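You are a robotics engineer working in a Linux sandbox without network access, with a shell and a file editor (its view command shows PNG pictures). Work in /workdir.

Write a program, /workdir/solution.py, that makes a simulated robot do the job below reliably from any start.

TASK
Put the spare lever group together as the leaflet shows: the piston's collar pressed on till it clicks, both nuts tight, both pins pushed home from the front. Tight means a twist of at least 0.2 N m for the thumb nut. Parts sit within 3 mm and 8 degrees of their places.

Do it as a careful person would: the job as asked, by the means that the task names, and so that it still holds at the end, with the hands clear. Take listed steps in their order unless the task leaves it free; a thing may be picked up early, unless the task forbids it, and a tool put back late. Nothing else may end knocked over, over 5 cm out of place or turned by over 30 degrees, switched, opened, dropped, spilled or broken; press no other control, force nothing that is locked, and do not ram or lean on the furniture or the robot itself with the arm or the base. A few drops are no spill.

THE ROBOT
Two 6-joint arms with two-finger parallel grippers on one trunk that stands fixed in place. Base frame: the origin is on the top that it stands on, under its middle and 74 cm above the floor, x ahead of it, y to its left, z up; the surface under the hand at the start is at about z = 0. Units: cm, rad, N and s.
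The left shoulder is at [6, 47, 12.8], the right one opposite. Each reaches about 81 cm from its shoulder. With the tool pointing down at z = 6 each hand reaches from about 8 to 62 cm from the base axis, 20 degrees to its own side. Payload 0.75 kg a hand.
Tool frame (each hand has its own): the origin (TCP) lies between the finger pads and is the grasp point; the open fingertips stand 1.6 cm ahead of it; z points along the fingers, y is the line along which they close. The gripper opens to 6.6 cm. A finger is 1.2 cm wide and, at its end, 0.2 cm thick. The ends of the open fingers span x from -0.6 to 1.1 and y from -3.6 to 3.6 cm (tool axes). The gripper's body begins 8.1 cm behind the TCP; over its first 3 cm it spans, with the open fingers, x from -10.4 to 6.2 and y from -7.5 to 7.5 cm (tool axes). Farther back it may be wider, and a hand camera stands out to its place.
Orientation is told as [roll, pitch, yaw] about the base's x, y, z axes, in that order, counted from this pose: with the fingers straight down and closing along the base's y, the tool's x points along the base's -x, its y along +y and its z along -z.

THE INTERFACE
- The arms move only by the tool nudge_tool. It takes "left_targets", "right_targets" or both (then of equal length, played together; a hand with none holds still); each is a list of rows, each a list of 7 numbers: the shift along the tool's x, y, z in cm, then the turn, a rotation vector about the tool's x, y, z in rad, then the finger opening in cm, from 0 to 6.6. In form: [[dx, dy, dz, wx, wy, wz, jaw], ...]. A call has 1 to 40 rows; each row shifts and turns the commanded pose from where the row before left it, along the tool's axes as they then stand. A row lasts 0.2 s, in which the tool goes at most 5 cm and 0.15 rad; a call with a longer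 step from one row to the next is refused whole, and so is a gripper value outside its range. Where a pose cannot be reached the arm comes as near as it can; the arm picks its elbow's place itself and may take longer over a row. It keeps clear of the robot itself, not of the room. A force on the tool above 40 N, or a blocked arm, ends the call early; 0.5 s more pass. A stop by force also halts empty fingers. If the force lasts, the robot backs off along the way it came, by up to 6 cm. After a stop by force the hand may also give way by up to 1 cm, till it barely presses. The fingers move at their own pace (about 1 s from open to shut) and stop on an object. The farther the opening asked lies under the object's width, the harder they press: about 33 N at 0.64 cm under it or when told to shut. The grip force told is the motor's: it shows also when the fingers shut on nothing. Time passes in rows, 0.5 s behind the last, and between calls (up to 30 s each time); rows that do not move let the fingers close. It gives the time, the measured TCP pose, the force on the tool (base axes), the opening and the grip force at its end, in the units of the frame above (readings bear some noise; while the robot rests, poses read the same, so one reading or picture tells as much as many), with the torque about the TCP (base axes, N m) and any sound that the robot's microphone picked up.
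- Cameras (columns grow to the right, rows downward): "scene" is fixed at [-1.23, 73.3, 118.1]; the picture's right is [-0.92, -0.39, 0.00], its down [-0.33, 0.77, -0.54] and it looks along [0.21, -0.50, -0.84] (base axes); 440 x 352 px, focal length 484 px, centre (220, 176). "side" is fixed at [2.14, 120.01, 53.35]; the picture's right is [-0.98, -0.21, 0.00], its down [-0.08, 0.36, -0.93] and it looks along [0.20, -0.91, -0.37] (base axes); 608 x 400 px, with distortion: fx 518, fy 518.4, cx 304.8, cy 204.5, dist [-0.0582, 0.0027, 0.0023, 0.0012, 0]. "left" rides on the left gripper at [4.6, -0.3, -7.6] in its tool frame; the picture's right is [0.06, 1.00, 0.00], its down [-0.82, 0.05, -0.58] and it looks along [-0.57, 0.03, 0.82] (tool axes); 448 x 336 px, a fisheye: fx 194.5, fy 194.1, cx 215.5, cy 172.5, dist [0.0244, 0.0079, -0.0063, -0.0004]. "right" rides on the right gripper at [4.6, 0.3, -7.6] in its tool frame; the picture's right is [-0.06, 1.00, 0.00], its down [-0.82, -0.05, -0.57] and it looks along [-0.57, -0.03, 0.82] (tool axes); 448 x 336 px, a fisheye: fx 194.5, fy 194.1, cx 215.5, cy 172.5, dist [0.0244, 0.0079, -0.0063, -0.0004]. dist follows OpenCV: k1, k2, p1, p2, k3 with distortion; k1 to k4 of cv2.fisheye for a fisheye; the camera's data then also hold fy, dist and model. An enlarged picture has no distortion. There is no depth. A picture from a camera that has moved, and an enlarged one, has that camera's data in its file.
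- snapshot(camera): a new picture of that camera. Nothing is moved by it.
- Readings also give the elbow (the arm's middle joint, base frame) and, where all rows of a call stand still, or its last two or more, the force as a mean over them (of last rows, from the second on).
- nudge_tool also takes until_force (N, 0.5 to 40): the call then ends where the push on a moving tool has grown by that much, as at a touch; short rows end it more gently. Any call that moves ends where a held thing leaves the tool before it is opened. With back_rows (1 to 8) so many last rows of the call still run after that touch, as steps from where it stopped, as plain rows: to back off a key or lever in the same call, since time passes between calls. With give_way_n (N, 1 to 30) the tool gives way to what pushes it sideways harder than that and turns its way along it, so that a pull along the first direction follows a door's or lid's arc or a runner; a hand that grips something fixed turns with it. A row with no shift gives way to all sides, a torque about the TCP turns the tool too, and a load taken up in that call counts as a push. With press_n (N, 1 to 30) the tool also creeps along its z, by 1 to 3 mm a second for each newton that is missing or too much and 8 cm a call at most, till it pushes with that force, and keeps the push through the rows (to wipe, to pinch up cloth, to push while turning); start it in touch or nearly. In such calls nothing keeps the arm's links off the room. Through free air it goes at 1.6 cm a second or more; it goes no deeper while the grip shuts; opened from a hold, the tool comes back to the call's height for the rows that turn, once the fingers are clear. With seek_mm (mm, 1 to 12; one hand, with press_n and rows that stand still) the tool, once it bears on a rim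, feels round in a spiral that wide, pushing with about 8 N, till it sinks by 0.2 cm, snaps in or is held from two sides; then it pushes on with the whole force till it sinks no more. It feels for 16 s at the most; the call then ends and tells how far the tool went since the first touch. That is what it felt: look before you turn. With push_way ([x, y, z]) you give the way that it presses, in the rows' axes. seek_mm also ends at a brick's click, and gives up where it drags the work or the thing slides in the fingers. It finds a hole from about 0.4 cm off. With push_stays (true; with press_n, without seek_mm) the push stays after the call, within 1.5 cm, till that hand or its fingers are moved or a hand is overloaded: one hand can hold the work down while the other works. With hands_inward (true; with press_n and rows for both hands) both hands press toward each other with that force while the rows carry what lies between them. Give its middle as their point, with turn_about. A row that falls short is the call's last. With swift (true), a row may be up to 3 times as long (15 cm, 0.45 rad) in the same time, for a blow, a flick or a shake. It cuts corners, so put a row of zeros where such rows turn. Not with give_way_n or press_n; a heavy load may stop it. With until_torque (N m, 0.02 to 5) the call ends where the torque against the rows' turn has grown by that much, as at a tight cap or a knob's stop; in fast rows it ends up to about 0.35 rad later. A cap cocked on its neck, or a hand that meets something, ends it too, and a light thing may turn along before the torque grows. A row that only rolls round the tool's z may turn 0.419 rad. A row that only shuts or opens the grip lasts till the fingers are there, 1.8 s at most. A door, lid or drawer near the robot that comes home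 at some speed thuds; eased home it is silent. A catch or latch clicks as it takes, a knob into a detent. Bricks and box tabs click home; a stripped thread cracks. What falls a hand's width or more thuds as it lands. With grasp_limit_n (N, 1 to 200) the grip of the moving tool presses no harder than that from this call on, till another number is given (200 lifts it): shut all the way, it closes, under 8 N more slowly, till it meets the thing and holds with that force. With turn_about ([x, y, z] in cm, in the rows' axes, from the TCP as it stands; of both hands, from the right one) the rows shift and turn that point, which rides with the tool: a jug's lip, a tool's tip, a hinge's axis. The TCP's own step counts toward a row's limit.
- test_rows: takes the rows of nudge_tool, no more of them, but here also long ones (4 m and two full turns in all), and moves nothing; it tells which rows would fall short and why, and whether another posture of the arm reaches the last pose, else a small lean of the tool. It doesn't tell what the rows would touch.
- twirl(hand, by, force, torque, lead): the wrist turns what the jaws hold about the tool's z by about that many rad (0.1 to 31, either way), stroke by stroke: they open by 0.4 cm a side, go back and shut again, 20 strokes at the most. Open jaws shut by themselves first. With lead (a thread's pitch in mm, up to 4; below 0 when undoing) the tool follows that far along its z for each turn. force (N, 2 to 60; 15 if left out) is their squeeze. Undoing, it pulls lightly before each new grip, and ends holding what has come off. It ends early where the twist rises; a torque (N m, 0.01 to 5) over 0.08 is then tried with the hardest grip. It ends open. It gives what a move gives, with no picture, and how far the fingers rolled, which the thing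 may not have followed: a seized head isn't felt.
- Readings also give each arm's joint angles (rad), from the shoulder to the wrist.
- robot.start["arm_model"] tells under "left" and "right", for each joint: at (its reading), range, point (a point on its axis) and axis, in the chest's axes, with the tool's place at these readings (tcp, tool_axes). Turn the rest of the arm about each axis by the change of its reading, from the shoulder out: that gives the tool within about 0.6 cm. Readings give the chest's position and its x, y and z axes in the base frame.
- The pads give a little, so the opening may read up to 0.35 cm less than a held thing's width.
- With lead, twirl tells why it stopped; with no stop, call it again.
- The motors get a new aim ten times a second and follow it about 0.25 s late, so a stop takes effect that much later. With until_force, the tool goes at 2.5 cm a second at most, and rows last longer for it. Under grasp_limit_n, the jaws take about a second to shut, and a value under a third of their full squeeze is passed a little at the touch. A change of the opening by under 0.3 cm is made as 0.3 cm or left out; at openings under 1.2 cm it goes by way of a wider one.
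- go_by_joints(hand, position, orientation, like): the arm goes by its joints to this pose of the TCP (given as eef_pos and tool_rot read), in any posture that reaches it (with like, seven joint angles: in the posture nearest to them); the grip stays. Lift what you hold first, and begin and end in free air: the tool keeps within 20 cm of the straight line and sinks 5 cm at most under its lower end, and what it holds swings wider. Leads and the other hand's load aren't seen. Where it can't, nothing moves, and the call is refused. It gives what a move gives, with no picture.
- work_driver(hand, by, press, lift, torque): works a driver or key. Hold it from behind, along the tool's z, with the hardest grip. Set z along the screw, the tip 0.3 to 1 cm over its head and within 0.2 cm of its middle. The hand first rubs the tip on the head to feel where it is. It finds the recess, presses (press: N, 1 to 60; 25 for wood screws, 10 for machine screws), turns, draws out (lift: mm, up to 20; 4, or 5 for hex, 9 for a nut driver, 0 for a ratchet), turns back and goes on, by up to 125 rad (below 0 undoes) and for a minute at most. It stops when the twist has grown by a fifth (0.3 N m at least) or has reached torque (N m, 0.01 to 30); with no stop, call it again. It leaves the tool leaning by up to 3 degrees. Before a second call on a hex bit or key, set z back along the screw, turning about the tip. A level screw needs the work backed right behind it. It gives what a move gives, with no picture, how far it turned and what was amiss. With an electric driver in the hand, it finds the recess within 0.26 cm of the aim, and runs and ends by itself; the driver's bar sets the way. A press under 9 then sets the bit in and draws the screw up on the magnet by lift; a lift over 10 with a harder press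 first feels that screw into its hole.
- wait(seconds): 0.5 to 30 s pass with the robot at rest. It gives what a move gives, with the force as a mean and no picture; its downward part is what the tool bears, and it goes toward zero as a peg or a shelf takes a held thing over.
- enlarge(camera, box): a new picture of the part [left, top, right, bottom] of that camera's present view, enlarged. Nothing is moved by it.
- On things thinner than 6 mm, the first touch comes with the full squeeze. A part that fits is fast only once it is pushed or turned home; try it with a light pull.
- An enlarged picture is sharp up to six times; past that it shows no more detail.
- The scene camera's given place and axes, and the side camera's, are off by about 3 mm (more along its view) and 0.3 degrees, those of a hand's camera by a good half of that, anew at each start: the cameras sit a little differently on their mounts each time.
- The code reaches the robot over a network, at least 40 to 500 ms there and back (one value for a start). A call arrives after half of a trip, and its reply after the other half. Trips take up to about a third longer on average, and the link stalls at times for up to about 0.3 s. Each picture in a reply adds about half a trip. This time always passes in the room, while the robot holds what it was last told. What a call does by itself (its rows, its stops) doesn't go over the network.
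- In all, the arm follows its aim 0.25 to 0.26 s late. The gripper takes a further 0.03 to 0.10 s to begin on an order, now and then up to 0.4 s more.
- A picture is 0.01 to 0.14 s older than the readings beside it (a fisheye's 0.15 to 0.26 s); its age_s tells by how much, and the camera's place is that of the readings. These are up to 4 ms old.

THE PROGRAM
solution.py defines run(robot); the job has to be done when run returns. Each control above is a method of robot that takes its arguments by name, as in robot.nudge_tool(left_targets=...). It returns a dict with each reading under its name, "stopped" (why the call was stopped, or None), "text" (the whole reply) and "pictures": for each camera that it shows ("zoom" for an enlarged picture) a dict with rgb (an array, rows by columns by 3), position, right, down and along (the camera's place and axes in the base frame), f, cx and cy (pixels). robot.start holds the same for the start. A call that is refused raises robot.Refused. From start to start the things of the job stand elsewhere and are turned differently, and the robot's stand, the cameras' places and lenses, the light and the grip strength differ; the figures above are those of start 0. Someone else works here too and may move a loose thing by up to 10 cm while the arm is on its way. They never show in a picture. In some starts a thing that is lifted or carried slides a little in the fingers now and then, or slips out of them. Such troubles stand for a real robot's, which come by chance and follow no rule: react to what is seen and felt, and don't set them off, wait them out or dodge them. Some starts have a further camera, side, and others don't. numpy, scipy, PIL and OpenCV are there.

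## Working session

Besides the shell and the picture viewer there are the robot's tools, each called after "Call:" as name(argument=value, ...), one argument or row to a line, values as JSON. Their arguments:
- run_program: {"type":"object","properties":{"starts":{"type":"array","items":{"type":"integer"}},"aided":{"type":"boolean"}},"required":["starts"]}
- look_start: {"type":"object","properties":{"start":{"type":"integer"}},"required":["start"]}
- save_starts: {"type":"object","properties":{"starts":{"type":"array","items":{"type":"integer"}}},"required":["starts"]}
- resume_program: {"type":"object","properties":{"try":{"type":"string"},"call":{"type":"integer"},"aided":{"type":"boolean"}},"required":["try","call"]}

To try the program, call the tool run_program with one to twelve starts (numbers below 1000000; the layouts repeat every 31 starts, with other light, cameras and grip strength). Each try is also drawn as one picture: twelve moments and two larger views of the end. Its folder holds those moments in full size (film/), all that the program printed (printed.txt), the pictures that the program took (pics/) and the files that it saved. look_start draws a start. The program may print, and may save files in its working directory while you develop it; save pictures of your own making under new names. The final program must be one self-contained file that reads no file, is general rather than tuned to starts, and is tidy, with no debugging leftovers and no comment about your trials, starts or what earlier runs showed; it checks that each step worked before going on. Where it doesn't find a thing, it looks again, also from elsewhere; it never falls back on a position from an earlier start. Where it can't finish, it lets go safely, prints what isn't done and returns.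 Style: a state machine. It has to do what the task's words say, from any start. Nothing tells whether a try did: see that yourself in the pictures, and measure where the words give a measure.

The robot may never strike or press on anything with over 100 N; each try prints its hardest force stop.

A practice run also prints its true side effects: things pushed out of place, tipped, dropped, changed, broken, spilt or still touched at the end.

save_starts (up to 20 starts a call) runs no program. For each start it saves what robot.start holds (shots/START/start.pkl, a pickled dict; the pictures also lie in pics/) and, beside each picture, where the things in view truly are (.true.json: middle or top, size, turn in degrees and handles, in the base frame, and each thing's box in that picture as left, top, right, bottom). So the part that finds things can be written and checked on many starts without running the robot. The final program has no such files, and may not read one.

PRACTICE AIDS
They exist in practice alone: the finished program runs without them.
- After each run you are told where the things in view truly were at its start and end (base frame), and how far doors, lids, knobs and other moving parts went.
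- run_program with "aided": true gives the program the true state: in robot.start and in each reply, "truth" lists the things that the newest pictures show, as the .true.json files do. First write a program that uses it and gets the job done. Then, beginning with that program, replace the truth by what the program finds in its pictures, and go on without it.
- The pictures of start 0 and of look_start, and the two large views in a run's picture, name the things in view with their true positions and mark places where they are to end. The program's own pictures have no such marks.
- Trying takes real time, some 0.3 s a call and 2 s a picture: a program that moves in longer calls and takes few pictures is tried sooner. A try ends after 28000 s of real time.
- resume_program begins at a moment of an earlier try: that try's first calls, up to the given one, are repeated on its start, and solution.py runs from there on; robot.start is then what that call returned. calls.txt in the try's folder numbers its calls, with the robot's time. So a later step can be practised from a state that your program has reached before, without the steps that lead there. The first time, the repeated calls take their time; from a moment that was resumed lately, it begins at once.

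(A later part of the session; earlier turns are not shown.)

```bash
cd /workdir; sed -n 1,400p runs/056_start111/log.txt | grep -a -n "" >/dev/null; awk '$1>=425 && $1<=450' runs/056_start111/log.txt | cut -c1-210; echo; awk '$1>=640 && $1<=712' runs/056_start115/log.txt | cut -c1-190 | head -90
```

```text
 425  595.8      see thumb nut OK score 0.72 n 78 chi 2.8 off [0.16 0.03 0.01] [ 1.3 -0.   0.2] sd 0.30 err [ 0.02  0.06 -0.03] tilt 0.2/0 yaw -0.2/-108.0 cpu 0.1
 426  598.3   . nudge r 7  pos [ 16.87 -29.26   4.21] F [-1.1  1.5  3.5] M [-0.14 -0.07 -0.11] w 3.99 0.1  
 426  598.3     settled across 0.07 along -0.07 turn 0.1 band [1.28 0.85 1.07 1.36 1.09 0.94]
 426  598.3   sight(right,thumb nut)
 427  598.3      see thumb nut OK score 0.73 n 106 chi 2.7 off [-0.04  0.04 -0.01] [ 1.2 -0.   0.1] sd 0.11 err [-0.01  0.04 -0.02] tilt 0.1/0 yaw -0.3/-108.0 cpu 0.1
 427  598.3     settled across 0.09 along -0.10 turn 0.1 band [1.28 0.85 1.07 1.36 1.09 0.94]
 427  598.3   ease(right,_,0.90)
 428  599.9    . nudge r 4  pos [ 16.86 -29.23   3.53] F [0.3 3.3 3.7] M [-0.17 -0.06 -0.12] w 3.99 0.1  
 429  601.2    . nudge r 4  pos [ 16.77 -29.18   2.69] F [0.4 1.1 4.3] M [-0.2  -0.05 -0.12] w 3.99 0.1  
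 429  601.2    -> 0.02
 429  601.2     settled across 0.10 along 0.02 turn 0.5 band [1.28 0.85 1.07 1.36 1.09 0.94]
 430  602.0   . nudge r 1  pos [ 16.77 -29.21   2.68] F [ 0.4 -0.3 -2.4] M [0.2  0.04 0.15] w 3.99 0.1  
 431  603.0   . nudge r 1 {'grasp_limit_n': 200} pos [ 16.76 -29.23   2.67] F [ 0.7 -0.5  0.2] M [0.19 0.1  0.05] w 2.44 33.0  
 432  604.9   . nudge r 7  pos [ 16.79 -29.22   5.81] F [-0.1 -0.7 -5.7] M [0.2  0.04 0.1 ] w 2.44 33.0  
 433  604.9     see thumb nut OK score 0.70 n 119 chi 0.6 off [-0.01  0.06 -0.05] [0.7 0.  0.2] sd 0.13 err [0.   0.04 0.04] tilt 0.5/0 yaw -30.2/-108.0 cpu 0.1
 433  604.9  PLAN right cost 2.26 grip 1.78 home
 433  604.9  STATE fit | start a thumb nut | real 557 cpu 59
 433  604.9  bring(right,_,_)
 433  604.9   approach(right,_)
 433  604.9    park(left)
 433  604.9    travel(right,_,_)
 434  613.6     . nudge r 39  pos [38.89  6.25 21.31] F [ -9.9 -11.8  -4.3] M [-0.07 -0.03 -0.03] w 2.44 33.4  
 434  613.6     check_table(right)
 436  614.9     . nudge r 3  pos [38.6   6.32 16.84] F [10.4 11.4  2.6] M [-0.23  0.08  0.11] w 2.44 32.8  
 437  614.9     see thumb nut OK score 0.69 n 94 chi 0.1 off [-0.01 -0.01  0.  ] [-0.2  0.   0.1] sd 0.08 err [0.16 0.11 0.13] tilt 0.5/1 yaw 86.9/9.0 cpu 0.1
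 437  614.9     see group head OK score 0.66 n 194 chi 1.5 off [-0.08  0.17  0.03] [-0.2 -0.3 -0.1] sd 0.23 err [0.05 0.   0.03] tilt 0.0/0 yaw -93.6/-93.0 cpu 0.3
 438  616.8   . nudge r 4  pos [38.75  6.19 14.49] F [1.7 2.6 4.4] M [-0.2   0.12  0.1 ] w 2.44 33.3  
 438  616.8     settled across 0.01 along -0.00 turn 0.1 band [0.98 0.93 1.02 1.31 1.11 0.79]
 438  616.8   ease(right,_,0.80,_)
 439  618.0    . nudge r 3  pos [38.84  6.11 13.85] F [-0.5 -1.   2.4] M [-0.12  0.17  0.14] w 2.44 33.6  
 439  618.0    -> -0.15
 439  618.0  start_nut(right,_,_)
 440  618.0     see thumb nut OK score 0.67 n 110 chi 0.0 off [-0.   -0.01 -0.01] [ 0.1 -0.  -0. ] sd 0.08 err [ 0.17  0.01 -0.02] tilt 0.5/0 yaw 86.3/9.0 cpu 0.1
 440  618.0     see group head OK score 0.60 n 164 chi 2.0 off [-0.07  0.01 -0.02] [-0.1  0.  -0. ] sd 0.06 err [ 0.05 -0.02  0.03] tilt 0.1/0 yaw -93.6/-93.0 cpu 0.1
 441  619.3   . nudge r 2  pos [38.82  6.16 13.88] F [ 0.5  1.9 -1.1] M [-0.07  0.    0.01] w 2.44 33.1  
 441  619.3     settled across 0.02 along -0.13 turn 0.3 band [0.98 0.93 1.02 1.31 1.11 0.79]
 441  619.3   ease(right,_,0.80,_)
 442  621.0    . nudge r 3  pos [38.83  6.31 13.36] F [-2.7 -2.4 -2.8] M [ 0.23 -0.14 -0.05] w 2.46 32.9 ['stops so far: 1, the hardest at 40 N', 'stopped in row 3 (right hand): the force on the tool passed its
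 442  621.0  TRACE play < drive < step < ease < start_nut < fit
 442  621.0  CHECKPOINT t442 442
 442  621.0  PRINT Trouble while trying to start a thumb nut: the right arm stopped in row 3 (right hand): the force on the tool passed its limit at 40 N (the readings are from after the stop); the commanded po
 442  621.0  STATE recover | start a thumb nut | real 569 cpu 60
 442  621.0  check_load(left,_)
 442  621.0  retreat(left)
 442  621.0  check_load(right,_)
 443  622.1   . nudge r 3  pos [38.83  6.3  13.35] F [ 8.  10.2  3.9] M [-0.15  0.18  0.14] w 2.46 33.1 ['stops so far: 1, the hardest at 40 N'] 
 443  622.1  retreat(right)
 443  622.1   withdraw(right,_)
 444  625.3    . nudge r 13  pos [38.66  6.18 21.02] F [ -7.9 -10.3  -5.1] M [ 0.18 -0.11 -0.06] w 2.44 32.8 ['stops so far: 1, the hardest at 40 N'] 
 444  625.3  STATE fit | start a thumb nut | real 573 cpu 60
 444  625.3  bring(right,_,_)
 444  625.3   approach(right,_)
 444  625.3    park(left)
 444  625.3    travel(right,_,_)
 444  625.3     check_table(right)
 446  626.6     . nudge r 3  pos [38.74  6.2  17.29] F [2.2 4.6 3.2] M [-0.2  0.1  0.1] w 2.44 33.1 ['stops so far: 1, the hardest at 40 N'] 
 447  626.6     see thumb nut OK score 0.70 n 95 chi 0.4 off [-0.01 -0.04  0.  ] [-0.3 -0.  -0.2] sd 0.08 err [ 0.03  0.1  -0.02] tilt 0.5/1 yaw 85.9/7.0 cpu 0.1
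 447  626.6     see group head OK score 0.63 n 201 chi 1.1 off [-0.05 -0.05 -0.07] [ 0.  -0.3  0. ] sd 0.13 err [0.05 0.03 0.03] tilt 0.1/0 yaw -93.9/-94.0 cpu 0.1
 448  628.3   . nudge r 4  pos [38.91  6.23 14.67] F [1.4 2.8 2.7] M [-0.21  0.12  0.08] w 2.44 33.2 ['stops so far: 1, the hardest at 40 N'] 
 448  628.3     settled across 0.17 along 0.15 turn 0.2 band [0.97 0.93 1.02 0.91 0.87 1.27]
 448  628.3   ease(right,_,0.80,_)
 449  629.5    . nudge r 3  pos [38.92  6.09 13.91] F [2.1 3.1 3.1] M [-0.13  0.14  0.11] w 2.44 32.8 ['stops so far: 1, the hardest at 40 N'] 
 449  629.5    -> -0.11
 449  629.5  start_nut(right,_,_)
 450  629.5     see thumb nut OK score 0.69 n 107 chi 0.1 off [-0.   -0.01 -0.01] [-0.  -0.1 -0.3] sd 0.08 err [0.09 0.1  0.01] tilt 0.4/0 yaw 86.0/7.0 cpu 0.1
 450  629.5     see group head OK score 0.62 n 165 chi 0.3 off [-0.03  0.01  0.  ] [-0. -0.  0.] sd 0.05 err [0.05 0.03 0.03] tilt 0.1/0 yaw -93.9/-94.0 cpu 0.1

 640 1151.9   . nudge l 23  pos [26.52  6.88 13.81] F [-1.  -0.3 -0.7] M [-0.08 -0.13 -0.03] w 3.2 0.0  
 641 1151.9     see group head OK score 0.65 n 314 chi 0.2 off [-0.    0.03 -0.01] [-0.  0. -0.] sd 0.12 err [ 0.13 -0.53  0.02] tilt 0.0/0 yaw -77.6/-77.0 cpu 0.2
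 641 1151.9     see thumb nut OK score 0.62 n 119 chi 0.0 off [-0.01  0.01 -0.  ] [-0.1  0.1 -0. ] sd 0.14 err [ 0.07 -0.44 -0.01] tilt 2.0/0 yaw 72.3/-24.0 cpu 0.0
 642 1153.7   . nudge l 2  pos [26.52  6.9  13.81] F [-2.   3.6 -2.5] M [-0.22 -0.2  -0.07] w 3.2 0.0  
 643 1154.9   . nudge l 2  pos [26.52  6.89 13.83] F [-1.3  2.6 -1.8] M [-0.17 -0.15 -0.03] w 3.2 0.1  
 644 1156.1   . nudge l 2  pos [26.52  6.89 13.84] F [-1.2  2.3 -2. ] M [-0.14 -0.15 -0.05] w 3.2 0.0  
 644 1156.1     settled across 0.04 along 0.90 turn 2.4 band [1.49 1.05 0.95 1.25 1.05 1.22]
 645 1157.3   . nudge l 2  pos [26.52  6.88 13.85] F [-2.3  1.8 -1.7] M [-0.17 -0.15 -0.05] w 3.2 0.2  
 646 1158.5   . nudge l 2  pos [26.52  6.88 13.86] F [-0.1  2.  -1.3] M [-0.14 -0.16 -0.03] w 3.2 0.1  
 647 1159.7   . nudge l 2  pos [26.52  6.88 13.86] F [-1.3  1.3 -0.8] M [-0.1  -0.12  0.  ] w 3.2 0.1  
 647 1159.7     settled across 0.05 along 0.92 turn 2.4 band [1.49 1.05 0.95 1.25 1.05 1.22]
 648 1161.2   . nudge l 2 {'grasp_limit_n': 200} pos [26.52  6.9  13.88] F [-1.7  3.  -1.3] M [-0.22 -0.15  0.  ] w 0.0 22.1  
 649 1168.0   . nudge l 30 {'until_torque': 0.18} pos [26.49  6.91 13.88] F [ 0.3  2.8 -1.3] M [-0.15 -0.05  0.01] w 0.0 22.2  
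 650 1169.8   . nudge l 3  pos [26.51  6.88 13.85] F [ 3.1 -4.3  3.3] M [0.18 0.15 0.05] w 3.2 0.1  
 651 1175.2   . nudge l 23  pos [26.46  6.81 13.85] F [-0.1 -1.1 -0.5] M [-0.05 -0.07  0.01] w 3.2 0.0  
 652 1175.2     see group head OK score 0.68 n 318 chi 1.0 off [-0.01  0.   -0.02] [0.1 0.1 0. ] sd 0.12 err [ 0.17 -0.54  0.02] tilt 0.0/0 yaw -77.6/-77.0 cpu 0.2
 652 1175.2     see thumb nut OK score 0.62 n 121 chi 0.1 off [-0.01  0.01  0.  ] [-0.1 -0.  -0.2] sd 0.14 err [ 0.11 -0.44 -0.02] tilt 2.0/0 yaw 72.5/-24.0 cpu 0.0
 653 1177.0   . nudge l 2  pos [26.59  6.9  13.82] F [ 1.4 -2.6  1.1] M [ 0.14  0.13 -0.05] w 3.2 0.0  
 654 1178.2   . nudge l 2  pos [26.59  6.9  13.82] F [-2.9  5.2 -1.9] M [-0.23 -0.16 -0.01] w 3.2 0.1  
 655 1179.4   . nudge l 2  pos [26.6   6.89 13.84] F [-2.4  5.  -2.1] M [-0.22 -0.12  0.02] w 3.2 0.0  
 655 1179.4     settled across 0.06 along 0.88 turn 2.3 band [1.49 1.05 0.95 1.27 1.05 1.22]
 656 1180.5   . nudge l 2  pos [26.6   6.88 13.86] F [-1.6  4.9 -2.4] M [-0.2  -0.11  0.  ] w 3.2 0.1  
 657 1181.7   . nudge l 2  pos [26.61  6.87 13.87] F [-2.9  5.  -1.7] M [-0.16 -0.12 -0.01] w 3.2 0.1  
 658 1182.9   . nudge l 2  pos [26.6   6.86 13.87] F [-1.9  5.7 -2.9] M [-0.2  -0.15  0.02] w 3.2 0.1  
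 658 1182.9     settled across 0.08 along 0.91 turn 2.3 band [1.49 1.05 0.95 1.27 1.05 1.22]
 659 1184.5   . nudge l 2 {'grasp_limit_n': 200} pos [26.6   6.85 13.89] F [-1.5  4.1 -1.7] M [-0.19 -0.13 -0.01] w 0.0 21.7  
 660 1191.2   . nudge l 30 {'until_torque': 0.18} pos [26.59  6.84 13.9 ] F [-0.6  1.9 -2. ] M [-0.22 -0.05  0.03] w 0.0 21.3  
 661 1193.0   . nudge l 3  pos [26.58  6.83 13.91] F [-0.8  1.4 -0.8] M [-0.18 -0.12  0.04] w 3.2 0.1  
 662 1198.4   . nudge l 23  pos [26.57  6.87 13.72] F [ 2.1 -4.3  1.4] M [0.13 0.13 0.01] w 3.2 0.0  
 663 1198.4     see group head OK score 0.66 n 306 chi 0.8 off [ 0.01 -0.02  0.04] [-0.1 -0.  -0. ] sd 0.12 err [ 0.16 -0.53  0.02] tilt 0.0/0 yaw -77.6/-77.0 cpu 0.2
 663 1198.4     see thumb nut OK score 0.63 n 121 chi 0.1 off [ 0.01 -0.02  0.02] [-0.   0.  -0.1] sd 0.14 err [ 0.08 -0.44 -0.03] tilt 2.0/0 yaw 72.5/-24.0 cpu 0.0
 664 1200.2   . nudge l 2  pos [26.59  6.85 13.71] F [ 3.1 -6.7  2.4] M [ 0.22  0.16 -0.03] w 3.2 0.1  
 665 1201.4   . nudge l 2  pos [26.58  6.86 13.69] F [ 2.2 -4.5  1.9] M [0.19 0.19 0.01] w 3.2 0.1  
 666 1202.6   . nudge l 2  pos [26.6   6.83 13.68] F [ 1.6 -3.5  1.4] M [ 0.21  0.13 -0.01] w 3.2 0.2  
 666 1202.6     settled across 0.13 along 0.76 turn 2.4 band [1.49 1.05 0.95 1.28 1.05 1.27]
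 667 1203.8   . nudge l 2  pos [26.57  6.82 13.67] F [ 1.4 -1.2  0.8] M [ 0.15  0.15 -0.03] w 3.2 0.2  
 668 1205.0   . nudge l 2  pos [26.58  6.8  13.68] F [ 0.7 -1.1  0.7] M [ 0.11  0.13 -0.03] w 3.2 0.1  
 669 1206.1   . nudge l 2  pos [26.57  6.8  13.68] F [ 1.4 -0.2  0.3] M [0.11 0.08 0.01] w 3.2 0.0  
 669 1206.1     settled across 0.14 along 0.76 turn 2.3 band [1.49 1.05 0.95 1.28 1.05 1.27]
 670 1207.7   . nudge l 2 {'grasp_limit_n': 200} pos [26.69  6.8  13.75] F [-2.   4.2 -1.2] M [-0.15 -0.11 -0.02] w 0.0 21.4  
 671 1214.5   . nudge l 30 {'until_torque': 0.18} pos [26.63  6.79 13.73] F [-1.6  1.7  0. ] M [-0.02 -0.03  0.04] w 0.0 22.3  
 672 1216.2   . nudge l 3  pos [26.59  6.66 13.8 ] F [-2.3  0.4 -0.9] M [-0.21 -0.06  0.05] w 3.2 0.0  
 673 1221.6   . nudge l 23  pos [26.61  6.64 13.81] F [-0.4  2.2 -0.9] M [-0.14 -0.09  0.02] w 3.2 0.1  
 674 1221.6     see group head OK score 0.67 n 307 chi 0.2 off [-0.05  0.01 -0.  ] [ 0.   0.  -0.1] sd 0.12 err [ 0.18 -0.53  0.02] tilt 0.0/0 yaw -77.5/-77.0 cpu 0.2
 674 1221.6     see thumb nut OK score 0.60 n 123 chi 0.6 off [ 0.02  0.   -0.05] [-0.1 -0.1 -0.1] sd 0.14 err [ 0.1  -0.45  0.01] tilt 2.0/0 yaw 72.6/-11.0 cpu 0.0
 675 1223.5   . nudge l 2  pos [26.61  6.64 13.82] F [-1.6  1.5 -0.4] M [-0.13 -0.09 -0.01] w 3.2 0.0  
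 676 1224.7   . nudge l 2  pos [26.61  6.63 13.82] F [-0.1  0.7 -0.8] M [-0.12 -0.09 -0.03] w 3.2 0.0  
 677 1225.8   . nudge l 2  pos [26.61  6.63 13.82] F [-0.7  1.1 -0.2] M [-0.1  -0.08  0.  ] w 3.2 0.0  
 677 1225.8     settled across 0.31 along 0.90 turn 2.6 band [1.49 1.05 0.95 1.28 1.05 1.27]
 678 1227.0   . nudge l 2  pos [26.6   6.63 13.82] F [-0.8  1.7  0.1] M [-0.05 -0.06 -0.05] w 3.2 0.1  
 679 1228.2   . nudge l 2  pos [26.6   6.63 13.82] F [ 0.1  1.  -1.1] M [-0.03 -0.1  -0.03] w 3.2 0.1  
 680 1229.4   . nudge l 2  pos [26.6   6.63 13.83] F [-0.3  0.8 -0.4] M [-0.08 -0.06 -0.04] w 3.2 0.0  
 680 1229.4     settled across 0.31 along 0.91 turn 2.6 band [1.49 1.05 0.95 1.28 1.05 1.27]
 681 1231.0   . nudge l 2 {'grasp_limit_n': 200} pos [26.59  6.64 13.84] F [-1.5  3.7 -2.2] M [-0.18 -0.16 -0.02] w 0.0 21.4  
 682 1237.7   . nudge l 30 {'until_torque': 0.18} pos [26.63  6.67 13.88] F [-1.8  4.5 -2.8] M [-0.25 -0.1   0.01] w 0.0 22.1  
 683 1239.5   . nudge l 3  pos [26.59  6.63 13.86] F [ 2.1 -2.7  1.6] M [0.14 0.11 0.04] w 3.2 0.1  
 684 1244.9   . nudge l 23  pos [26.59  6.65 13.8 ] F [ 2.7 -5.1  2.1] M [0.21 0.17 0.02] w 3.2 0.1  
 685 1244.9     see group head OK score 0.69 n 304 chi 0.9 off [ 0.02 -0.02 -0.01] [ 0.2  0.1 -0.1] sd 0.12 err [ 0.17 -0.51  0.02] tilt 0.0/0 yaw -77.5/-77.0 cpu 0.2
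 685 1244.9     see thumb nut OK score 0.62 n 123 chi 0.2 off [ 0.01 -0.    0.02] [-0.1 -0.2 -0.1] sd 0.14 err [ 0.09 -0.42 -0.01] tilt 2.0/0 yaw 72.7/-11.0 cpu 0.0
 686 1246.7   . nudge l 2  pos [26.59  6.65 13.79] F [ 2.5 -4.1  2.3] M [ 0.2   0.16 -0.05] w 3.2 0.1  
 687 1247.9   . nudge l 2  pos [26.58  6.66 13.78] F [ 2.  -2.6  1.4] M [ 0.16  0.2  -0.02] w 3.2 0.1  
 688 1249.1   . nudge l 2  pos [26.57  6.66 13.77] F [ 2.4 -4.6  1.7] M [ 0.2   0.16 -0.02] w 3.2 0.1  
 688 1249.1     settled across 0.28 along 0.84 turn 2.2 band [1.49 1.05 0.95 1.28 1.05 1.29]
 689 1250.3   . nudge l 2  pos [26.57  6.66 13.76] F [ 2.5 -4.1  1.2] M [ 0.2   0.21 -0.01] w 3.2 0.0  
 690 1251.5   . nudge l 2  pos [26.56  6.67 13.75] F [ 2.6 -3.5  3. ] M [ 0.24  0.19 -0.02] w 3.2 0.0  
 691 1252.6   . nudge l 2  pos [26.55  6.68 13.72] F [ 1.3 -3.2  1.5] M [0.21 0.17 0.01] w 3.2 0.0  
 691 1252.6     settled across 0.26 along 0.79 turn 2.2 band [1.49 1.05 0.95 1.28 1.05 1.29]
 692 1254.2   . nudge l 2 {'grasp_limit_n': 200} pos [26.59  6.64 13.7 ] F [ 3.2 -5.4  4.2] M [ 0.19  0.13 -0.02] w 0.0 21.7  
 693 1261.0   . nudge l 30 {'until_torque': 0.18} pos [26.54  6.67 13.73] F [-0.8  1.5 -1.6] M [-0.14 -0.05  0.  ] w 0.0 21.8  
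 694 1262.7   . nudge l 3  pos [26.38  6.52 13.79] F [-0.3  0.1  0.1] M [-0.19 -0.04  0.  ] w 3.2 0.0  
 695 1268.1   . nudge l 23  pos [26.38  6.54 13.78] F [-2.3  4.  -2.2] M [-0.19 -0.12  0.  ] w 3.2 0.1  
 696 1268.1     see group head OK score 0.69 n 308 chi 0.1 off [-0.02  0.    0.02] [ 0. -0.  0.] sd 0.12 err [ 0.18 -0.49  0.02] tilt 0.0/0 yaw -77.5/-77.0 cpu 0.2
 696 1268.1     see thumb nut OK score 0.61 n 124 chi 0.1 off [ 0.01 -0.01  0.01] [-0.  -0.  -0.1] sd 0.14 err [ 0.1  -0.41 -0.02] tilt 2.0/0 yaw 72.7/-10.0 cpu 0.0
 697 1270.0   . nudge l 2  pos [26.65  6.66 13.81] F [ 0.5  1.2 -1.5] M [-0.26 -0.06  0.  ] w 3.2 0.0  
 698 1271.2   . nudge l 2  pos [26.65  6.66 13.82] F [ 0.2  0.8 -1.3] M [-0.23 -0.1  -0.03] w 3.2 0.1  
 699 1272.3   . nudge l 2  pos [26.64  6.66 13.83] F [-2.   2.  -2.8] M [-0.21 -0.03  0.02] w 3.2 0.0  
 699 1272.3     settled across 0.29 along 0.89 turn 1.4 band [1.49 1.05 0.95 1.28 1.05 1.3 ]
 700 1273.5   . nudge l 2  pos [26.64  6.65 13.84] F [ 0.   3.1 -1.1] M [-0.24 -0.09  0.  ] w 3.2 0.0  
 701 1274.7   . nudge l 2  pos [26.62  6.67 13.86] F [-2.4  5.5 -2.9] M [-0.25 -0.06 -0.01] w 3.2 0.2  
 702 1275.9   . nudge l 2  pos [26.61  6.66 13.89] F [-2.   4.9 -2.3] M [-0.23 -0.04 -0.03] w 3.2 0.1  
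 702 1275.9     settled across 0.28 along 0.95 turn 1.4 band [1.49 1.05 0.95 1.28 1.05 1.3 ]
 703 1277.5   . nudge l 2 {'grasp_limit_n': 200} pos [26.61  6.65 13.9 ] F [ 0.8 -1.6  0.3] M [0.15 0.14 0.02] w 0.0 21.9  
 704 1284.3   . nudge l 30 {'until_torque': 0.18} pos [26.58  6.64 13.91] F [-0.4  2.5 -1.2] M [-0.09 -0.1  -0.02] w 0.0 21.5  
 705 1286.1   . nudge l 3  pos [26.57  6.62 13.93] F [-0.8  3.3 -1. ] M [-0.17 -0.11 -0.04] w 3.2 0.1  
 706 1291.5   . nudge l 23  pos [26.55  6.64 13.84] F [ 2.  -0.9 -0.5] M [ 0.01  0.03 -0.02] w 3.2 0.0  
 707 1291.5     see group head OK score 0.71 n 299 chi 0.1 off [ 0.01 -0.01 -0.01] [-0.  -0.1  0.1] sd 0.12 err [ 0.15 -0.49  0.02] tilt 0.0/0 yaw -77.6/-77.0 cpu 0.2
 707 1291.5     see thumb nut OK score 0.62 n 122 chi 0.2 off [ 0.01 -0.01 -0.02] [-0.2 -0.1 -0.1] sd 0.14 err [ 0.07 -0.41 -0.01] tilt 2.0/0 yaw 72.6/-10.0 cpu 0.0
 707 1291.5  TRACE tighten < turn_nut < fasten
 707 1291.5  CHECKPOINT t707 707
 707 1291.5  PRINT Trouble while trying to tighten a thumb nut: the thumb nut does not come tight
```

```bash
cd /workdir; cat src/i_cell.py src/h_moves.py
```

```text
# ---------------------------------------------------------------- the robot and its table

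STILL = [0.0] * 6
BODY_MARGIN = 3.3  # the robot keeps its hands about this far from its own body


class Trouble(Exception):
    """A step did not go as meant."""


class Cell:
    """The robot with what is known of the things before it: moving, looking and gripping."""

    def __init__(self, robot):
        self.robot, self.belief = robot, Belief()
        self.arms = [Arm(name, robot.start, self.belief) for name in ("left", "right")]
        self.fixed_cameras = [Camera(self.belief, name, data) for name, data in robot.start["pictures"].items()
                              if name not in ("left", "right")]
        self.things, self.clutter, self.snapped = [], Unsurveyed, False

    def add(self, kind):
        self.things.append(Thing(self.belief, kind))
        return self.things[-1]

    def other(self, arm):
        return self.arms[arm is self.arms[0]]

    def stands(self, margin=0.0):
        """The parts of the robot that stay where they are."""
        solids = [column(4.7 + margin, 0, 6), column(3.3 + margin, 6, 24)]
        for arm in self.arms:
            at = shift(*arm.shoulder[:2])
            solids += [column(10.5, 0, 0.9, at=at), column(6.5 + margin, 0, 8, at=at), column(5 + margin, 8, 18, at=at)]
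        return solids

    def solids(self, without=()):
        """The solids of the things; one that is lost may still be where it was."""
        return [s for t in self.things if t.placed and t not in without for s in t.solids()]

    def room(self, arm, without=(), alone=False):
        """All that the arm has to keep clear of; `alone` takes the other arm to be out of the way."""
        others = [] if alone else self.other(arm).solids()
        return Room(self.stands(BODY_MARGIN) + self.solids([*without, arm.held]) + others, self.clutter)

    # moving

    def note(self, reply):
        for arm in self.arms:
            arm.read(reply)
        heard = " ".join(line for line in reply["text"].splitlines() if line.startswith("heard"))
        self.snapped |= "snap" in heard or "click" in heard
        return reply

    def attempt(self, arm, rows, **options):
        """Play rows, with the jaw as it is where they do not set it; tells why the robot stopped, if it did."""
        for first in range(0, len(rows), 40):
            targets = [(row + [arm.jaw])[:7] for row in rows[first:first + 40]]
            reply = self.note(self.robot.nudge_tool(**{arm.name + "_targets": targets}, **options))
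            if reply["stopped"]:
                arm.forget_aim()
                return reply["stopped"]
            if "out of reach" in reply["text"]:
                arm.lose_aim()
                return "fell short"
        return ""

    def play(self, arm, rows, **options):
        stopped = self.attempt(arm, rows, **options)
        if stopped:
            raise Trouble(f"the {arm.name} arm {stopped}")

    def drive(self, arm, postures, speed, free=True):
        """Move through postures at `speed` cm a row; unless the way is `free`, a shortfall is taken as a touch."""
        before = arm.q
        self.play(arm, arm.rows_through(postures, speed) + [STILL])
        far, short = np.abs(arm.q - before).max(), gap(arm.world(), arm.pose_at(postures[-1]))
        if norm(short[:3]) > 3.0 or norm(short[3:]) > 0.15:
            arm.lose_aim()
            raise Trouble(f"the {arm.name} arm did not get there")
        if free or norm(short[:3]) < 0.35:
            arm.book(far, free)
        self.belief.loosen(arm, np.eye(6) * 1e-6 * min(1.0, far / 0.5 + 0.01))

    def load_of(self, arm):
        return carry(arm.held.pose, arm.held.kind.points) if arm.held else NO_LOAD

    def route(self, arm, goal):
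        return route(arm, goal, max(arm.width, arm.jaw), self.room(arm), self.load_of(arm))

    def travel(self, arm, goal, on_top=None):
        """Go to a posture in free air; `on_top` is called before the way down."""
        legs = self.route(arm, goal)
        if legs is None:
            raise Trouble(f"no free way for the {arm.name} arm")
        for postures, speed, then in zip(legs, (3.2, 2.5), (on_top, None)):
            postures = [b for a, b in zip([arm.q, *postures], postures) if np.abs(b - a).max() > 0.01]
            if postures:
                self.drive(arm, postures, speed)
            if then:
                then(arm)

    def miss(self, arm, goal, point, way):
        """How far `point` (in the tool's frame) is off its goal across and along `way`, and the turn that is left."""
        here = arm.world()
        off = carry(goal, point) - carry(here, point)
        return norm(off - way * (off @ way)), float(off @ way), norm(gap(here, goal)[3:])

    def step(self, arm, goal, point, way, along, speed, free):
        q = arm.reach(goal, 1.0)
        if q is None:
            raise Trouble(f"out of the {arm.name} arm's reach")
        if np.abs(q - arm.q).max() < 0.05:
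            q = arm.step_toward(goal, point, way, along)
        self.drive(arm, [q], speed, free)

    def settle(self, arm, goal, point=PINCH, way=-UP, tolerance=0.08, slack=0.2, tries=5, speed=0.6):
        """Correct the tool's pose till `point` is within `tolerance` of its goal, and within `slack` along `way`."""
        for _ in range(tries):
            across, along, turn = self.miss(arm, goal, point, way)
            if across < tolerance and abs(along) < slack and turn < 0.012 + 0.05 * tolerance:
                break
            self.step(arm, goal, point, way, 0.6 * slack, speed, True)

    def ease(self, arm, goal, step, point=PINCH):
        """Go straight to a pose in corrected steps, unless something holds the tool back; tells how far is left."""
        first, last = arm.world() @ shift(*point), goal @ shift(*point)
        line = last[:3, 3] - first[:3, 3]
        way, count = unit(line), max(1, int(math.ceil(norm(line) / step - 0.2)))
        for done in range(1, count + 3):
            pose = blend(first, last, min(1.0, done / count)) @ shift(*-np.array(point))
            self.step(arm, pose, point, way, 0.07, 0.35, False)
            short = self.miss(arm, pose, point, way)[1]
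            if short > 0.45 or done >= count and short < 0.12:
                break
        return self.miss(arm, goal, point, way)[1]

    def shove(self, arm, way, distance):
        """Move the arm's aim straight on, whatever holds the tool; tells how far the tool went, or None if it was stopped."""
        before, aim = carry(arm.world(), PINCH), arm.pose_at(arm.aim + arm.offsets)
        goal = arm_angles(arm.shoulder, shift(*way * distance) @ aim) - arm.offsets
        rows = rows_between([arm.pose_at(q) for q in np.linspace(arm.aim, goal, int(abs(distance) / 0.2) + 2)])
        arm.aim = goal
        stopped = self.attempt(arm, rows + [STILL] * 3)
        return None if stopped else float((carry(arm.world(), PINCH) - before) @ way)

    def set_jaw(self, arm, width, rows=1, **options):
        arm.jaw = float(np.clip(width, 0, JAW_MAX))
        self.play(arm, [STILL] * rows, **options)

    # looking

    def picture(self, camera, points=None, least=90):
        """A new picture; enlarged round these points, if there are any."""
        if points is None:
            return Picture(self.robot.snapshot(camera=camera.name)["pictures"][camera.name])
        lens = camera.lens
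        uv = lens.project(carry(inv(camera.world()), points))
        low, high = uv.min(0) - 8, uv.max(0) + 8
        grow = np.maximum(least - (high - low), 0) / 2
        limits = ((lens.centre - (130, 170), lens.centre + (130, 110)) if lens.lens == "fisheye"
                  else ((0, 0), (lens.width, lens.height)))
        low = np.clip(low - grow, np.maximum(limits[0], 0), np.subtract(limits[1], least))
        high = np.clip(high + grow, low + least, limits[1])
        return Picture(self.robot.enlarge(camera=camera.name, box=[int(v) for v in (*low, *high)])["pictures"]["zoom"])

    def view(self, camera, points=None):
        picture = self.picture(camera, points, 60)
        arms = [s for arm in self.arms if arm is not camera.holder for s in arm.solids()]
        return View(picture, camera, self.stands() + arms)

    def blockers(self, camera, thing):
        """What may hide a part of this thing from the camera, in the camera's axes."""
        back = inv(camera.world())
        found = []
        if camera.holder:
            found.append((inv(camera.pose), finger_body(camera.holder.width)))
        aim = carry(back, thing.middle())
        for other in self.things:
            spot = carry(back, other.middle())
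            apart = math.acos(np.clip(unit(aim) @ unit(spot), -1, 1))
            sizes = sum(math.asin(min(1.0, t.kind.radius / norm(p))) for t, p in ((thing, aim), (other, spot)))
            if other is not thing and not other.lost and apart < sizes + 0.05:
                found.append((back @ other.world(), other.body()))
        return found

    def is_hidden(self, camera, thing):
        """Whether other things hide nearly all of this one from the camera."""
        seen, whole = (len(edge_samples(camera.lens, thing.body(), inv(camera.world()) @ thing.world(), blockers, 3)[0])
                       for blockers in (self.blockers(camera, thing), ()))
        return seen < 0.2 * whole

    def measure(self, picture, camera, thing, least=0.36, starts=()):
        """Fit a thing to the picture near where it is believed to be, and learn from that; None if it isn't there."""
        expected, blockers = self.belief.expect(camera, thing, thing.kind.radius), self.blockers(camera, thing)
        fits = ([refine(picture, thing.body(), start, *expected[:2], blockers) for start in starts]
                or [locate(picture, thing.body(), *expected[:2], blockers)])
        fit = max(filter(None, fits), key=lambda f: f.score, default=None)
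        should_show = len(edge_samples(picture, thing.body(), expected[0], blockers, 4)[0])
        if fit is None or fit.count < max(20, 0.3 * should_show) or fit.score < least:
            return None
        off = gap(expected[0], fit.pose)
        if off @ np.linalg.solve(expected[1], off) > 40:
            return None
        self.belief.learn(expected, fit)
        return fit

    def measure_fingers(self, arm):
        """Learn how the camera sits on the hand from where it sees the fingertips."""
        tips = carry(arm.world(), [(x, y * (arm.width / 2 + 1.5), z) for x, z in ((-1.5, 0), (1.5, 1.6)) for y in (1, -1)])
        picture = self.picture(arm.camera, tips)
        expected = self.belief.expect(arm.camera, arm.fingers, 4.0)
        fit = locate(picture, finger_body(arm.width), *expected[:2])
        if fit and fit.score > 0.55:
            self.belief.learn(expected, fit)


# ---------------------------------------------------------------- planning to move a part

RELAY_COST, RELAY_AREA = 2.0, np.array([18.0, 0.0])
CROWDING = 13.0  # a part this near may be in the way of a hand


class Place:
    """Where a part is to rest: a pose on `holder`, or on the table if there is none.

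    The part comes along `axis` from `back` cm away and is let go `drop` cm before it is there.
    `gates` are the distances on that way at which it meets an opening.
    """

    def __init__(self, holder, pose, back, drop=0.05, gates=(), axis=UP):
        self.holder, self.pose, self.back, self.drop, self.gates, self.axis = holder, pose, back, drop, gates, axis

    def way(self):
        return self.holder.world()[:3, :3] @ self.axis if self.holder else self.axis

    def world(self, distance=0.0):
        return shift(*self.way() * distance) @ (self.holder.world() @ self.pose if self.holder else self.pose)

    def has_entered(self, pose):
        """Whether a part at this pose is past the first gate."""
        off = (pose - self.world())[:3, 3]
        along = off @ self.way()
        return bool(self.gates) and along < self.gates[0] - 0.3 and norm(off - along * self.way()) < 0.8


class Move:
    """An arm and a grip to bring a part to a place, with how the arm stands to take it."""

    def __init__(self, arm, grip, place, take, cost):
        self.arm, self.grip, self.place, self.take, self.cost = arm, grip, place, take, cost


def wide_for(grip):
    return min(grip.width + 1.4, JAW_MAX)


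def loose_for(width):
    return min(width + (1.4 if width < 2 else 0.8), JAW_MAX)


def way_off(kind, pose, grip, berth):
    """The straight way by which a part is taken up; the open fingers come by it too."""
    if berth:
        return berth.way() * max(1.0, float((berth.world(berth.back) - pose)[:3, 3] @ berth.way()))
    ends = carry(pose @ grip.pose, PINCH)[2]
    return UP * max(1.0, carry(pose, kind.points)[:, 2].max() - ends + 0.7)


def stand_to_take(arm, kind, pose, grip, room, berth, limit):
    return best_stand(arm, pose, kind, grip, way_off(kind, pose, grip, berth), wide_for(grip), room, True, limit)


def stand_to_leave(arm, kind, place, grip, room, limit, drop, slack=0.0):
    back = place.way() * (place.back - drop)
    return best_stand(arm, place.world(drop), kind, grip, back, loose_for(grip.width), room, True, limit, slack)


def stand_with_load(arm, place, room, limit):
    """The stand for leaving the held part as it lies in the fingers, or None; and how far before its place to let go."""
    best, drop = None, place.drop
    for sooner in (0.0, 0.2, 0.45):
        stand = stand_to_leave(arm, arm.held.kind, place, Grip(inv(arm.held.pose), arm.width, 0), room,
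                               best.cost - 2.0 if best else limit, place.drop + sooner, 0.6)
        if stand:
            best, drop = stand, place.drop + sooner
    return best, drop


def best_move(kind, pose, berth, place, rooms, shunned, limit=9.0):
    """The best way for one of the arms in `rooms` to bring a part from `pose` to its place; None if there is none.

    Grips like those of the `shunned` moves cost more.
    """
    best = None
    for grip, (arm, room) in itertools.product(sorted(grips_for(kind, pose), key=lambda g: g.cost), rooms.items()):
        cost = grip.cost + sum(move.arm is arm and norm(gap(move.grip.pose, grip.pose)[3:]) < 0.2 for move in shunned)
        left = (best.cost if best else limit) - cost
        leave = left > 0 and stand_to_leave(arm, kind, place, grip, room, left, place.drop)
        take = leave and stand_to_take(arm, kind, pose, grip, room, berth, left - leave.cost)
        if take:
            best = Move(arm, grip, place, take, cost + take.cost + leave.cost)
    return best


def free_spots(kind, rest, room, toward):
    """Places on the table for a part in this pose of `rest`, the roomiest and nearest to `toward` first."""
    yaws = np.arange(8 if kind is LEVER or not stands_up(rest) else 4 if kind.symmetry else 1) * math.pi / 4
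    above = Room([], table=False)
    above.back, above.size, above.clutter = room.back, room.size, room.clutter
    rated = []
    for x, y, yaw in itertools.product(np.arange(8, 48, 2.5), np.arange(-30, 31, 2.5), yaws):
        pose = flat(x, y, 0, yaw) @ rest
        free = above.distance(carry(pose, kind.points[::4]), 6.0).min()
        if free > 2.0:
            rated.append((0.08 * norm(pose[:2, 3] - toward) + 0.25 * (6.0 - free) ** 1.5, pose))
    return [Place(None, pose, 1.5) for _, pose in sorted(rated, key=lambda r: r[0])]


def unlike(spots, count):
    """The first few of these spots that differ much from each other."""
    picked = []
    for spot in spots:
        if len(picked) < count and all(norm(gap(spot.pose, other.pose) * (1, 1, 1, 8, 8, 8)) > 6 for other in picked):
            picked.append(spot)
    return picked


def first_move(thing, place, rooms, shunned):
    """The move that brings a thing to its place, or else to a spot on the table from which that can be done.

    A tipped part that cannot be set upright from where it lies is first laid down with its top toward the shoulder.
    """
    kind, pose, room = thing.kind, thing.world(), next(iter(rooms.values()))
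    tipped = kind in TIPPED and not stands_up(pose)
    best = None if tipped else best_move(kind, pose, thing.berth, place, rooms, shunned)
    cost = best.cost if best else math.inf
    if cost < 3.0:
        return best
    for count, spot in enumerate(unlike(free_spots(kind, rest_of(kind), room, RELAY_AREA), 8 if tipped else 24)):
        if count < 4 or best is None:
            first = best_move(kind, pose, thing.berth, spot, rooms, shunned, min(9.0, cost - RELAY_COST))
            left = first and min(9.0, cost - RELAY_COST - first.cost)
            second = first and best_move(kind, spot.pose, None, place, rooms, shunned, left)
            if second:
                best, cost = first, first.cost + second.cost + RELAY_COST
    for spot in unlike(free_spots(kind, TIPPED[kind], room, RELAY_AREA), 40) if tipped and best is None else ():
        facing = {arm: rooms[arm] for arm in rooms if unit(arm.shoulder - spot.pose[:3, 3]) @ spot.pose[:3, 2] > 0.75}
        best = best or best_move(kind, pose, None, spot, facing, shunned)
    return best


def move_away(thing, crowded, rooms):
    """A move that takes a loose thing that is near a `crowded` point to a spot well away from there; or None."""
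    if norm(thing.middle() - crowded) > CROWDING:
        return None
    spots = free_spots(thing.kind, rest_of(thing.kind), next(iter(rooms.values())), RELAY_AREA)
    spots = unlike([spot for spot in spots if norm(spot.pose[:3, 3] - crowded) > CROWDING + 2], 6)
    return next(filter(None, (best_move(thing.kind, thing.world(), None, spot, rooms, []) for spot in spots)), None)
```

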